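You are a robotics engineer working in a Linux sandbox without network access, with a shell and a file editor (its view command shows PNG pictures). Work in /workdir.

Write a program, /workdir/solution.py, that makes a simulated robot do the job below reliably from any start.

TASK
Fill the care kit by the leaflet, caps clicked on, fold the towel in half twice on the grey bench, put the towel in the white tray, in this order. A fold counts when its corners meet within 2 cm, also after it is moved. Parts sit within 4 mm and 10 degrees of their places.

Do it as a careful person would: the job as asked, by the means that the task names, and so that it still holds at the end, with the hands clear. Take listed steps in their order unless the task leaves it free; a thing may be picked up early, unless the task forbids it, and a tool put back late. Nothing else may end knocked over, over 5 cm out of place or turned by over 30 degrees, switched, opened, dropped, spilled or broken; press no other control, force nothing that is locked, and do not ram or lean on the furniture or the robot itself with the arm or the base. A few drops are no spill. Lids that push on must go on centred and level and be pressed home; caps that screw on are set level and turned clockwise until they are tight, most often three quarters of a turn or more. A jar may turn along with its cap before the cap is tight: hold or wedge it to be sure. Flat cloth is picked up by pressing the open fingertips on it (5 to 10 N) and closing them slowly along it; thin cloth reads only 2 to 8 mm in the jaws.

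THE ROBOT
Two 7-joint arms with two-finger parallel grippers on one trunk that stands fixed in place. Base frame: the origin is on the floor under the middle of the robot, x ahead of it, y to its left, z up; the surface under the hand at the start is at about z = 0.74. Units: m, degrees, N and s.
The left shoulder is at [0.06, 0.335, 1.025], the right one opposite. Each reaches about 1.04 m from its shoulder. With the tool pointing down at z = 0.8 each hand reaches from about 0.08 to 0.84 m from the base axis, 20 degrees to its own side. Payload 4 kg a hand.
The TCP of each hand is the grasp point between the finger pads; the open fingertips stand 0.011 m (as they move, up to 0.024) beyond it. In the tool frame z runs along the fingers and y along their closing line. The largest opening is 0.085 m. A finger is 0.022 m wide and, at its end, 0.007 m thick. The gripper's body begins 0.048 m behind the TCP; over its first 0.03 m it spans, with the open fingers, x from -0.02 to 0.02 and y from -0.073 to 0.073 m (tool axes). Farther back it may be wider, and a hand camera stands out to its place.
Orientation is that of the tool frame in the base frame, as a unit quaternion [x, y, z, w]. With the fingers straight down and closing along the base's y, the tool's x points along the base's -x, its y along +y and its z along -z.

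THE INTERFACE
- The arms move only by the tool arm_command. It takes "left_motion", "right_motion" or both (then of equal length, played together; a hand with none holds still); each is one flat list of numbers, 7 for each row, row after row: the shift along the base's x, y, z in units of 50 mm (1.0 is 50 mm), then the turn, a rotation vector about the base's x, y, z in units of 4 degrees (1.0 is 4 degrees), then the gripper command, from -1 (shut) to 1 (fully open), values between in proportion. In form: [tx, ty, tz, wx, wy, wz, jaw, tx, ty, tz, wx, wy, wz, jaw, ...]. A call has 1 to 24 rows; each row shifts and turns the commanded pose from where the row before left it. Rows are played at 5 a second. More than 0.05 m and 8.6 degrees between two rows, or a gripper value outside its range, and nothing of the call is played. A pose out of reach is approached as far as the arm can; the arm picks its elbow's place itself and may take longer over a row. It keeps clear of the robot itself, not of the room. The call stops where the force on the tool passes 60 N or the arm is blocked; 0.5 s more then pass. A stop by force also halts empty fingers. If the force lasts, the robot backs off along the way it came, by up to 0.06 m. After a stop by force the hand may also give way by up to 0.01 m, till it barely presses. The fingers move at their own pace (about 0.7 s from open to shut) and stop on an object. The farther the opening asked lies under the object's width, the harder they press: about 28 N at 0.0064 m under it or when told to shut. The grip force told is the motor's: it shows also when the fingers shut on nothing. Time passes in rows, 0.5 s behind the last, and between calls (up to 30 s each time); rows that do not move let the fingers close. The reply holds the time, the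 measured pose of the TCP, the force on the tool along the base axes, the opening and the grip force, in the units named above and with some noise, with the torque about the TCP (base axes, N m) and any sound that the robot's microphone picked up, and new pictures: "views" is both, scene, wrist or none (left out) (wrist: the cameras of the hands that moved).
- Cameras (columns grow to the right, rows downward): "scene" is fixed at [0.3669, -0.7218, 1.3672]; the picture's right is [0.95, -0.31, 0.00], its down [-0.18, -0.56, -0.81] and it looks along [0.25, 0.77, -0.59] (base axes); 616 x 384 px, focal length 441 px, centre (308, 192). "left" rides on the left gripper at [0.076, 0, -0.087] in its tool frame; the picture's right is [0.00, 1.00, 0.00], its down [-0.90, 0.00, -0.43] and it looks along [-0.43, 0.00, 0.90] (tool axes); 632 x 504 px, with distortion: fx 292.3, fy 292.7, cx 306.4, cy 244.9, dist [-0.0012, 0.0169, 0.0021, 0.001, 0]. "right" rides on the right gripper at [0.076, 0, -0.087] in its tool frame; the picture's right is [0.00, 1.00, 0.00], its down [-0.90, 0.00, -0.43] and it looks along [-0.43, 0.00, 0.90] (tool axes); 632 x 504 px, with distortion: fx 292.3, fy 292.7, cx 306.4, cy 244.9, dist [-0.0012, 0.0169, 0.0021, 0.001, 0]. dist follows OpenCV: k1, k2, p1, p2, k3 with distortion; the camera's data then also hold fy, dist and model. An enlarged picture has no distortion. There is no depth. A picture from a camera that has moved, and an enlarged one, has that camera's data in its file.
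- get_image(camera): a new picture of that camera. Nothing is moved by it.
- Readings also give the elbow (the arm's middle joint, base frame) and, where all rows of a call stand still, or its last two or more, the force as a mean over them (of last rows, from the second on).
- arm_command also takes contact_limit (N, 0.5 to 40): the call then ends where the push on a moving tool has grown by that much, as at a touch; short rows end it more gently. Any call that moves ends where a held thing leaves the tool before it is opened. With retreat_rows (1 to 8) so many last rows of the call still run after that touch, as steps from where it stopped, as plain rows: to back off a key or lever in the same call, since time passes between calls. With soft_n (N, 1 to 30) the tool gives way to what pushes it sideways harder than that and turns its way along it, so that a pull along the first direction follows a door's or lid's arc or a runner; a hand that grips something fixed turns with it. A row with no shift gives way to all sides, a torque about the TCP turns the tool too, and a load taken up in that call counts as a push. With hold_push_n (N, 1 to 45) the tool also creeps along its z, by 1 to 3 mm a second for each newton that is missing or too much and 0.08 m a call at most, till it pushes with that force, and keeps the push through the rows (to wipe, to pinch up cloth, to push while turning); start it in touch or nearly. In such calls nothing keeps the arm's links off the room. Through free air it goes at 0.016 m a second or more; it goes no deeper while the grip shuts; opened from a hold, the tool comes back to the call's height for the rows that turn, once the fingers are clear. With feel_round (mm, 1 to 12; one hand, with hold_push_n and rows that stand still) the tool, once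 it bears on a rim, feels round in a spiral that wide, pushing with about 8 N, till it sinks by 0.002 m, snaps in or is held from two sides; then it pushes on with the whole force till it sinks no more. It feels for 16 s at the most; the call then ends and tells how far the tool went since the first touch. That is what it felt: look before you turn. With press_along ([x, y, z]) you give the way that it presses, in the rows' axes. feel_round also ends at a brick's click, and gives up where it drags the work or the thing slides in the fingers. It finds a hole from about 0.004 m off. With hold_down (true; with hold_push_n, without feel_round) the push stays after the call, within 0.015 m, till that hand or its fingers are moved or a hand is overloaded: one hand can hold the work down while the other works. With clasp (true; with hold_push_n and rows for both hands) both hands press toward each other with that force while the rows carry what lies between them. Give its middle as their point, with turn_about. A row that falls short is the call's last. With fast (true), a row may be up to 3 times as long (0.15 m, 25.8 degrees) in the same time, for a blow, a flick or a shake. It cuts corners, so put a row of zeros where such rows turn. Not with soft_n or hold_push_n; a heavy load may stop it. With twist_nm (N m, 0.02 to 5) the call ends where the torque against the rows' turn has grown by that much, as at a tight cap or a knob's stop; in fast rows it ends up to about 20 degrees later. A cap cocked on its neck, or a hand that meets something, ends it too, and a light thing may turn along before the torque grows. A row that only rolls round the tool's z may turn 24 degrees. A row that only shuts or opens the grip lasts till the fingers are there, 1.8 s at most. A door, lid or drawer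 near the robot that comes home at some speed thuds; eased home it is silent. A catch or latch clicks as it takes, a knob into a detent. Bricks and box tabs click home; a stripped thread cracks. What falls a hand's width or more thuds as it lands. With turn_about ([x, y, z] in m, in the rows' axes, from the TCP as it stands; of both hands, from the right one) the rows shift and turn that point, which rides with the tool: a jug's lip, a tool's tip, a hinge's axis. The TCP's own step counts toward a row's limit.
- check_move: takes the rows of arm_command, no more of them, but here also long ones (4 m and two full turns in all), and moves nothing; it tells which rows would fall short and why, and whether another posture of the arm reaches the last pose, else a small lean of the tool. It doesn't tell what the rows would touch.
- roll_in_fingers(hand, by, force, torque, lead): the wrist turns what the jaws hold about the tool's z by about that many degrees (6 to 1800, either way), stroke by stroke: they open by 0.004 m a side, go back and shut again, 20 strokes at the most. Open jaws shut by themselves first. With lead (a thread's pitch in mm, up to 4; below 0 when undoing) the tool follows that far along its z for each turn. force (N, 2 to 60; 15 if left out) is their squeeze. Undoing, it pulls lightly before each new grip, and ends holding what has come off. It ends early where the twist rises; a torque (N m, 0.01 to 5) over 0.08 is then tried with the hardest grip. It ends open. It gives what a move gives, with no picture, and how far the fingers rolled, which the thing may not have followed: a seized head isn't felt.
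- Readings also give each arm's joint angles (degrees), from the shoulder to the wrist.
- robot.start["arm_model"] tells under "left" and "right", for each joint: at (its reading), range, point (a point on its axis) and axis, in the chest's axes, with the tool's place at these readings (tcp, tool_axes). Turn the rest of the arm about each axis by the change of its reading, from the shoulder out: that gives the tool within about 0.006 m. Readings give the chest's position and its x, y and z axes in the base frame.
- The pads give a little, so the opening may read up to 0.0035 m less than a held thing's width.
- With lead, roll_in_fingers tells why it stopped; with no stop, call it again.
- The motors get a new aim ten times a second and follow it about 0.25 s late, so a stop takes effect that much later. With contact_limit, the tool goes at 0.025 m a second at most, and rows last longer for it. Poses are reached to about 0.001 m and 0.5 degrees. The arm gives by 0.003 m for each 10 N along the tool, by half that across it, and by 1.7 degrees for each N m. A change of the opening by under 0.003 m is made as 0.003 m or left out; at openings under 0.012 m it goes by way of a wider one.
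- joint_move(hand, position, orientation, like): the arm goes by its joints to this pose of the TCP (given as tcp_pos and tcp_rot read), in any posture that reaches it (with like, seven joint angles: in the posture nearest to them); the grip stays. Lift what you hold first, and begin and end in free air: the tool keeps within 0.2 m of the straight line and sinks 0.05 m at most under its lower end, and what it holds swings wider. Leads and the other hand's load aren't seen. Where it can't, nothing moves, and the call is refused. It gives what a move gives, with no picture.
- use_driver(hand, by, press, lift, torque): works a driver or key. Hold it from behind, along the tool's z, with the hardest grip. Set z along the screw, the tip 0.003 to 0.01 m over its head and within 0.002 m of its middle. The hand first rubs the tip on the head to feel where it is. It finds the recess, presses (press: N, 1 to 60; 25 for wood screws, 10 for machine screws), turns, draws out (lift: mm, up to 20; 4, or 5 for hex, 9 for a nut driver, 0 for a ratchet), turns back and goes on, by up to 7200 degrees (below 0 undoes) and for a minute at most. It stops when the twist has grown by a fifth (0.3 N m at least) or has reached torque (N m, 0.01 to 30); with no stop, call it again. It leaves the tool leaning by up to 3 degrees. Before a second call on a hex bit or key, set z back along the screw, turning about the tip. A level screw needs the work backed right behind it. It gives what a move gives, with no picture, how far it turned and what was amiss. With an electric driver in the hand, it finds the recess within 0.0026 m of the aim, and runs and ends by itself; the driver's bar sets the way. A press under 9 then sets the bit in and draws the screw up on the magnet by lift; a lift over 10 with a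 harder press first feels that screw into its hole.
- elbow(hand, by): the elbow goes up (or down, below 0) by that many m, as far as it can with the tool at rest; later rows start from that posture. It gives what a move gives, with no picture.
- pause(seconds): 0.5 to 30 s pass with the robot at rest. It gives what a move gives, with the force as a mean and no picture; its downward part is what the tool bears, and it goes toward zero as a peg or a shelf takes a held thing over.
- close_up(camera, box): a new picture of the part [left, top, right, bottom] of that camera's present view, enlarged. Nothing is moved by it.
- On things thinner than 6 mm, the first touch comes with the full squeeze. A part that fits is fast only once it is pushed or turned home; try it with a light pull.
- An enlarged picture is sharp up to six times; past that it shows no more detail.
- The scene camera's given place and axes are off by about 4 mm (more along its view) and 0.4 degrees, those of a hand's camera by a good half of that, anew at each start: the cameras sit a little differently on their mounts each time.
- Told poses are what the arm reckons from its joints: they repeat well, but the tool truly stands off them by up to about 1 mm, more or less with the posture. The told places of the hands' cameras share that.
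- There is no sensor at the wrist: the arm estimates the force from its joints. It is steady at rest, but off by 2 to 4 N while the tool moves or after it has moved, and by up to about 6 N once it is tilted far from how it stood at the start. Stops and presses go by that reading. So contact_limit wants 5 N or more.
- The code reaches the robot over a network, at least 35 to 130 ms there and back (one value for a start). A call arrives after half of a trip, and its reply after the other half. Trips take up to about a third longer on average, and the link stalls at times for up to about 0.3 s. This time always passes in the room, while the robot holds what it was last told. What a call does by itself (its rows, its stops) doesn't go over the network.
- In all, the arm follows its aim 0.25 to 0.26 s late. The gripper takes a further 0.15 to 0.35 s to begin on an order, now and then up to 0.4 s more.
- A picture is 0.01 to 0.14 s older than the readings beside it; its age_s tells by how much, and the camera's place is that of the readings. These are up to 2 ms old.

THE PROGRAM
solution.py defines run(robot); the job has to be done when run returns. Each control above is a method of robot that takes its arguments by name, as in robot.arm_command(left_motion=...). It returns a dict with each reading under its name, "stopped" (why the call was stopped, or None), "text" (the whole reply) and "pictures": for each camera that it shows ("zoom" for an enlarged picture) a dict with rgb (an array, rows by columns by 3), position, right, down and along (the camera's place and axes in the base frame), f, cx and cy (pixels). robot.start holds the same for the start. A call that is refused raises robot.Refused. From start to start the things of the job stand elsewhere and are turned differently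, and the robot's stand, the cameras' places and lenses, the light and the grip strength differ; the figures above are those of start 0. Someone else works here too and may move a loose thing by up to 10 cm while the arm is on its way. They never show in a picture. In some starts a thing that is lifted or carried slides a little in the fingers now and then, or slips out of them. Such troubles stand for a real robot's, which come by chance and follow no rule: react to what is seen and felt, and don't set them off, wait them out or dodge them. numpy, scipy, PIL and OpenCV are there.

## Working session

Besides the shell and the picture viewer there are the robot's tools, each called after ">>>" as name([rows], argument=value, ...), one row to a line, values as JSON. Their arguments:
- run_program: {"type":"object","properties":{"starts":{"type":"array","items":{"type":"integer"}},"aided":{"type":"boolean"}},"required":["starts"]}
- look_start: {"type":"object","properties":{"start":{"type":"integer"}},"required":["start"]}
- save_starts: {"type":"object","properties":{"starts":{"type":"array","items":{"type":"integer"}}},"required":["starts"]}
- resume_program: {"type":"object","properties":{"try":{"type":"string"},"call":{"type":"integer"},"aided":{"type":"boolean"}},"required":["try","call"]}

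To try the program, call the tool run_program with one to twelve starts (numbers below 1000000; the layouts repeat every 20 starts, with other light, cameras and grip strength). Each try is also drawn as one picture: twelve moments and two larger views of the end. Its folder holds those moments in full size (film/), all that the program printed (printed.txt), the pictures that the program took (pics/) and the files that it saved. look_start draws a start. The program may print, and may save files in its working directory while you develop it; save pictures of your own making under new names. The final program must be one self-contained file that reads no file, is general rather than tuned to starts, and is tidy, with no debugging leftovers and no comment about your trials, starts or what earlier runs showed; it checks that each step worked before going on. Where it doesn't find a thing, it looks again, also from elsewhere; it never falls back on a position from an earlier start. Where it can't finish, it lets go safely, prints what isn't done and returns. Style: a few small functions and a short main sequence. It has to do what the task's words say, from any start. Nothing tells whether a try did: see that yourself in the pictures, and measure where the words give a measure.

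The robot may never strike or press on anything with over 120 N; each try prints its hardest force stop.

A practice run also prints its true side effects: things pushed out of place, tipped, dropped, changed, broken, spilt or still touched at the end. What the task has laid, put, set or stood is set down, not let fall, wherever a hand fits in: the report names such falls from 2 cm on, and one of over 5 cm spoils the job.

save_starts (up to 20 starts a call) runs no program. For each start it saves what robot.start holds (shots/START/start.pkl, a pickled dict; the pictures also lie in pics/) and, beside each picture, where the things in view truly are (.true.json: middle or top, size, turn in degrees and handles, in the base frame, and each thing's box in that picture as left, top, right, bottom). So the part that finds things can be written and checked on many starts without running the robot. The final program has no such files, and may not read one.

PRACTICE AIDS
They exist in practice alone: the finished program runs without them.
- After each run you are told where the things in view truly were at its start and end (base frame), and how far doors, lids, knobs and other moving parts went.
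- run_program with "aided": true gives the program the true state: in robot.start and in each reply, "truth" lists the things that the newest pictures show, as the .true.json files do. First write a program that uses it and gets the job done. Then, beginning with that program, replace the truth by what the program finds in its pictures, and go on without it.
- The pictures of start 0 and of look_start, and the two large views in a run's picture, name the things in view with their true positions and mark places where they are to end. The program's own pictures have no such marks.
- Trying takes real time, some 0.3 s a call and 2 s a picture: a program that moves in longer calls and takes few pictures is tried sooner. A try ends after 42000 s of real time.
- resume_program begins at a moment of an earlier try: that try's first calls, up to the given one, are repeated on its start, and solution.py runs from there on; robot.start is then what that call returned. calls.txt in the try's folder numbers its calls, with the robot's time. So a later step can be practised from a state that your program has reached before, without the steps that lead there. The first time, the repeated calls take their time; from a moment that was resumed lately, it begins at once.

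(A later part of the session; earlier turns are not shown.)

```bash
cd /workdir; ls; wc -l src/*.py
```

```text
__pycache__
build.sh
cal011.pkl
dev.py
exp_face.py
exp_flap.py
exp_fold.py
exp_fold2.py
exp_grip.py
exp_kit1.py
exp_kit2.py
exp_lay.py
exp_pat.py
exp_reach.py
exp_reach2.py
exp_reach3.py
exp_reach4.py
exp_rel.py
exp_rel2.py
exp_towel1.py
exp_towel10.py
exp_towel11.py
exp_towel12.py
exp_towel2.py
exp_towel3.py
exp_towel4.py
exp_towel5.py
exp_towel6.py
exp_towel7.py
exp_towel8.py
exp_towel9.py
f2.py
fake.py
j2.py
j3.py
jl.py
js.py
k10.py
k9.py
kd.py
kin.py
lib0.py
m1.py
m2.py
m3.py
m4.py
mont.py
old_a_base1.py
old_b_kit1.py
old_c_towel1.py
old_c_towel2.py
old_c_towel3.py
old_c_towel4.py
old_c_towel5.py
old_c_towel6.py
old_c_towel7.py
old_src10
old_src11
old_src12
old_src8
old_src9
pe.py
pics
pv.py
queue.txt
runs
shots
smoke_towel.py
sol.py
solution.py
src
start0
t1.py
t10.py
t11.py
t11b.py
t12.py
t13.py
t14.py
t15.py
t16.py
t17.py
t18.py
t19.py
t2.py
t20.py
t21.py
t3.py
t4.py
t5.py
t6.py
t7.py
t8.py
t9.py
tl.py
tl2.py
trays.json
truth.py
v1.py
v2.py
v3.py
viz
vz.py
z1.py
z2.py
  383 src/a_base.py
  493 src/b_kit.py
  275 src/c_towel.py
  513 src/d_fold.py
   31 src/e_main.py
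 1695 total
```

```bash
cd /workdir; cat src/c_towel.py
```

```text
# ---------------------------------------------------------------- the towel

TOWEL_SIDE = 0.297
PLY = 0.0012
PRESS = 9.0
BITE = 0.044
OVERHANG = 0.027
TILT, FLAT = 45.0, 72.0
AHEAD, DEPTH = 0.028, 0.022
LIP = 0.003
MIDDLE, PLOUGH = 0.07, 0.07
CLEAR_OF_EDGE = ((0.05, 0.09, 40), (0.065, 0.03, FLAT), (0.055, -0.033, FLAT))
STRADDLE = 0.028
DIAGONAL = TOWEL_SIDE / np.sqrt(2)
THICKNESS = {1: (0.0008, 0.00215), 2: (0.0021, 0.006)}
X, Y = np.eye(2)


class Spoilt(Exception):
    """The towel is not held or does not lie as it should."""


def bench_edges(corner, camera):
    """The bench's front and left edges, from the corner where they meet; from outside, its side would confuse."""
    x, y = to_frame(corner, camera)
    run = np.linspace(0.01, 0.4, 60)
    return [(0, -s, BENCH_Z, 1, 0) for s in run[:60 if x > 0 else 1]] + [(s, 0, BENCH_Z, 0, -1) for s in run[:60 if y < 0 else 1]]


def find_bench(picture):
    """The bench's front left corner as a frame, or None."""
    plan = Plan((0.4, 0.3), 0.45, 0.004, BENCH_Z)
    pale = np.clip((plan.draw(picture, balanced(picture)[..., 2].copy()) - 0.55) / 0.25, 0, 1)
    clear = ndimage.minimum_filter(in_view(picture, project(picture, plan.points)), 7)
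    front, left = [clear * sign * ndimage.gaussian_filter(pale, 1.0, order=order) for sign, order in ((1, (1, 0)), (-1, (0, 1)))]
    strength = np.minimum(ndimage.uniform_filter1d(front, 31, axis=1, origin=15), ndimage.uniform_filter1d(left, 31, axis=0, origin=-15))
    return np.r_[plan.place(np.unravel_index(strength.argmax(), strength.shape)), 0.0] if strength.max() > 0.1 else None


def warmth(picture, white=None):
    rgb = balanced(picture, white)
    return np.log(rgb[..., 0] / rgb[..., 2])


def towel_mask(picture, white=None):
    """The orange patches of a picture with their paler sheen, but without the wooden floor."""
    warm = warmth(picture, white)
    core = cv2.erode((warm > 0.85).astype(np.uint8), np.ones((3, 3))) > 0
    mask = core.copy()
    for level in (0.7, 0.55, 0.42, 0.3):
        labels, count = ndimage.label(warm > level)
        sizes = np.bincount(labels.ravel())
        share = np.bincount(labels[mask], minlength=count + 1) / np.maximum(sizes, 1)
        share[0] = 0.0
        mask |= share[labels] > (0.2 if level > 0.6 else 0.65)
    return mask.astype(np.float32)


def lowest_point(picture, white, place, reach):
    """The pixel of the towel's lowest point in a picture, within reach of a place."""
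    scale = picture["f"] / np.linalg.norm(place - picture["position"])
    labels = ndimage.label(towel_mask(picture, white), np.ones((3, 3)))[0]
    pixels = np.argwhere((labels > 0) & (np.bincount(labels.ravel())[labels] > 300))[:, ::-1] + 0.5
    pixels = pixels[np.linalg.norm(pixels - project(picture, place), axis=1) < reach * scale]
    if not len(pixels):
        raise Spoilt("no corner hangs from the left hand")
    return pixels[pixels[:, 1] > pixels[:, 1].max() - 0.001 * scale].mean(axis=0) + [0.0, 0.001 * scale]


def outline(plan, mask):
    """The outline of the largest patch, counter-clockwise, one point a millimetre, and its area."""
    contours, _ = cv2.findContours((mask > 0.5).astype(np.uint8), cv2.RETR_EXTERNAL, cv2.CHAIN_APPROX_NONE)
    if not contours:
        return None, 0.0
    points = plan.place(max(contours, key=cv2.contourArea)[:, 0, ::-1])
    area = 0.5 * np.sum(points[:, 0] * np.roll(points[:, 1], -1) - points[:, 1] * np.roll(points[:, 0], -1))
    points = ndimage.gaussian_filter1d(points[::1 if area > 0 else -1], 1.5, axis=0, mode="wrap")
    points = np.vstack([points, points[:1]])
    run = np.r_[0, np.cumsum(np.linalg.norm(np.diff(points, axis=0), axis=1))]
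    even = np.arange(0, max(run[-1], 0.002), 0.001)
    return np.stack([np.interp(even, run, points[:, k]) for k in (0, 1)], axis=1), abs(area)


def line_through(points):
    """A point and the direction of the best line, and the points' scatter about it."""
    middle = points.mean(axis=0)
    direction = np.linalg.svd(points - middle, full_matrices=False)[2][0]
    direction *= np.sign(direction @ (points[-1] - points[0])) or 1.0
    return middle, direction, np.std((points - middle) @ across(direction))


def crossing(p, u, q, v):
    return p + u * ((q - p) @ across(v)) / (u @ across(v))


class Tip:
    """A convex bend of the outline, with how much it looks like a corner of the towel."""

    def __init__(self, points, index):
        self.index = index
        before = line_through(stretch_of(points, index - 45, 40))
        after = line_through(stretch_of(points, index + 6, 40))
        self.angle = 180.0 - wrap(bearing(after[1]) - bearing(before[1]))
        self.inward = unit(across(before[1]) + across(after[1]))
        self.place = points[index]
        self.quality = 0.0
        if 50 < self.angle < 135:
            apex = crossing(*before[:2], *after[:2])
            gap = np.linalg.norm(apex - points[index])
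            self.quality = np.exp(-0.5 * (((self.angle - 90) / 14) ** 2 + (max(gap - 0.003, 0) / 0.004) ** 2
                                          + (max(before[2], after[2]) / 0.0015) ** 2))
            if gap < 0.006:
                self.place = apex


def tips(points):
    if points is None or len(points) < 100:
        return []
    ahead, behind = np.roll(points, -16, axis=0) - points, points - np.roll(points, 16, axis=0)
    turn = np.degrees(np.arctan2(behind[:, 0] * ahead[:, 1] - behind[:, 1] * ahead[:, 0], (ahead * behind).sum(axis=1)))
    peaks = (turn == ndimage.maximum_filter1d(turn, 31, mode="wrap")) & (turn > 28)
    return [Tip(points, int(i)) for i in np.flatnonzero(peaks)]


def tip_near(points, place, inward, reach):
    """The outermost tip of an outline near a place, or None."""
    found = [t for t in tips(points) if t.inward @ inward > 0.7 and np.linalg.norm(t.place - place) < reach]
    print("   corner", [((t.place * 1000).round().tolist(), round(t.angle), round(float(t.quality), 2)) for t in found])
    return min(found, key=lambda t: t.place @ inward, default=None)


def stretch_of(points, first, count):
    """So many points of the outline from the first on, backward if the count is negative."""
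    return points.take(range(first, first + count, np.sign(count)), axis=0, mode="wrap")


def bulge(points):
    """How far a stretch of the outline strays from its chord."""
    return np.abs((points - points[0]) @ across(unit(points[-1] - points[0]))).max()


def near_corners(points, found):
    """The near left and near right corners, if a whole edge runs between them and the right side edge is straight; else None."""
    for right in found:
        if 68 < right.angle < 100 and right.quality > 0.3 and abs(bearing(right.inward) - 45) < 30 \
                and bulge(stretch_of(points, right.index, 110)) < 0.008:
            for left in found:
                run, span = (right.index - left.index) % len(points), np.linalg.norm(left.place - right.place)
                if 0.272 < span < 0.31 and run < 325 and 60 < left.angle < 115 and bulge(stretch_of(points, left.index, run)) < 0.03:
                    return [Corner(h, t.place, wrap(bearing(t.inward) + SIDE[h] * 45)) for h, t in zip(HANDS, (left, right))]
    return None


def outermost(points, corner, reach):
    """The point of the outline that lies farthest out at a corner, within reach of it, and how much of the corner is missing there."""
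    axes = np.array([corner.point(1, 0), corner.point(0, 1)]) - corner.place
    near = [] if points is None else points[np.linalg.norm(points - corner.place, axis=1) < reach]
    if not len(near):
        raise Spoilt("a corner is not where it should be")
    place = near[(near @ axes.sum(axis=0)).argmin()]
    local = (points - place) @ axes.T
    edges = [local[(np.abs(local[:, k] - 0.055) < 0.025) & (local[:, 1 - k] < 0.02), 1 - k] for k in (0, 1)]
    return place, -0.707 * sum(np.median(edge) for edge in edges if len(edge))


def grips(points, found, combed):
    """Pairs of tips to lift the towel by, each with its worth; from the first to the second the towel is on the left.
    A whole edge is best. A corner and a point of one of its edges bring a whole edge out; once the towel is combed,
    its nearest tip is a corner. A heap is taken by its longest, sharpest lobes."""
    middle, area = points.mean(axis=0), cv2.contourArea(points.astype(np.float32))
    for a in found:
        for b in found:
            run, span = (b.index - a.index) % len(points), np.linalg.norm(b.place - a.place)
            if 0.25 < span < 0.325 and run < 350 and bulge(stretch_of(points, a.index, run)) < 0.025 and area > 0.05 \
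                    and max(abs(a.angle - 90), abs(b.angle - 90)) < 28 and max(a.quality, b.quality) > 0.3:
                yield 3 + a.quality + b.quality - abs(span - TOWEL_SIDE) / 0.04, a, b
            elif 0.08 < span and run < len(points) / 2:
                lobes = sum(min(np.linalg.norm(t.place - middle), 0.13) - max(t.angle, 45) / 1000 for t in (a, b))
                yield 10 * lobes - 5 * span - 0.6, a, b
        trailing = combed and a.angle < 115 and a.place[0] < points[:, 0].min() + 0.005
        for way in (1, -1) * int(trailing or a.quality > 0.35):
            arm = next((n for n in range(60, 260, 5) if bulge(stretch_of(points, a.index, way * n)) > 0.004 + 3e-5 * n), 260)
            if arm > 125 or trailing:
                b = Tip(points, (a.index + way * np.clip(arm - 20, 115, 210)) % len(points))
                b.inward, b.quality = 0.707 * across(way * unit(b.place - a.place)), 0.0
                yield (1 + 0.5 * max(a.quality, trailing) + arm / 400 + 0.15 * (b.place[1] > a.place[1]), *(a, b)[::way])


def ranked(points, found, combed):
    """The grips with their worth, the best first. The near edge, which was combed last, is the likeliest to be clean."""
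    options = []
    for worth, a, b in grips(points, found, combed):
        for grip in (Grip(a, b, 1.0), Grip(b, a, -1.0)):
            _, angle, _, inward = grip.line()
            options += [(worth + 0.3 * inward[0] * (worth > 1) - 0.02 * abs(angle - 90) / 90, grip)] * int(abs(angle - 90) < 115)
    return sorted(options, key=lambda option: -option[0])


def quad(points):
    """The outline's outermost points toward its four corners: near left, near right, far left, far right."""
    turn = cv2.minAreaRect((points * 1000).astype(np.float32))[2]
    ahead = heading((turn + 45) % 90 - 45)
    return np.array([points[np.argmax(points @ (x * ahead + y * across(ahead)))] for x in (-1, 1) for y in (1, -1)])


def touch_pose(xy, up, yaw, lean, opening):
    """The pose with the lowest edge of the fingertips up above the bench at xy."""
    p = pose(at_height(xy, BENCH_Z + up), yaw, lean, opening)
    return changed(p, 0.009 * np.sin(np.radians(np.linalg.norm(lean))) * UP - finger_length(opening) * rotation(p).apply(UP))


def level_pose(hand, xy, up, yaw, opening=0.0, lean=(0.0, 0.0)):
    """The touch pose, leant further as the arm's reach needs; open fingertips stay level."""
    away = unit(xy - SHOULDER[hand][:2])
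    p = within_reach(hand, touch_pose(xy, up, yaw, lean, opening), heading(yaw) * np.sign(heading(yaw) @ away) if opening else away)
    return touch_pose(xy, up, yaw, p[4:6], opening)


def pad_pose(corner, layers):
    """The left hand with its open fingertips one behind the other just inside a near left corner of so many layers."""
    p = touch_pose(corner.point(0.06, 0.047), layers * PLY, 270 + corner.angle, (0.0, 0.0), OPEN)
    return within_reach("left", p, heading(corner.angle))


def fingertip(p, side=0.0):
    """The point between the fingertips or, with a side, the end of that pad."""
    return p[:3] + rotation(p).apply([0.0, side * p[6] / 2, finger_length(p[6])])


def opened(p, opening, side=0.0):
    """The pose with another opening in which that fingertip keeps its place."""
    new = changed(p, opening=opening)
    return changed(new, fingertip(p, side) - fingertip(new, side))


def face_pose(hand, xy, up, angle, opening=0.0, tilt=TILT, roll=0.0, back=0.0):
    """The hand at its own side of the towel, whose side edges run at angle, with the fingers leant inward
    by tilt and backward by back. The end of the lower pad is up above the bench at xy."""
    p = pose(UP, 180 + angle + SIDE[hand] * roll, tilt * heading(angle - SIDE[hand] * 90) - back * heading(angle), opening)
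    return changed(p, at_height(xy, BENCH_Z + up) - fingertip(p, -SIDE[hand]))


def eased(hand, poses_of):
    """The poses that poses_of gives for the least backward lean at which the arm is at ease in them all."""
    options = map(poses_of, sorted(range(-20, 40), key=abs))
    return next((poses for poses in options if all(at_ease(hand, p) for p in poses)), poses_of(0))


def easy_face_pose(hand, xy, up, angle, tilt=TILT, roll=0.0, back=0.0):
    return eased(hand, lambda more: [face_pose(hand, xy, up, angle, 0.0, tilt, roll, back + more)])[0]


class Corner:
    """A near corner of the towel on a hand's side."""

    def __init__(self, hand, place, angle):
        self.hand, self.place, self.angle = hand, place, angle

    def point(self, ahead, inward):
        return self.place + ahead * heading(self.angle) + inward * heading(self.angle - SIDE[self.hand] * 90)


class Grip:
    """A tip for each hand. The towel lies to the right of the line from the right hand to the left one, if the way is 1."""
    inset = {"left": 0.026, "right": 0.026}

    def __init__(self, left, right, way):
        self.ends, self.way = {"left": left, "right": right}, way

    def line(self):
        """Centre, angle and span of two pinches just inside the tips, and the direction into the towel."""
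        left, right = [t.place + self.inset[h] * t.inward for h, t in self.ends.items()]
        return (left + right) / 2, 90 + wrap(bearing(left - right) - 90), np.linalg.norm(left - right), -self.way * across(unit(left - right))
```

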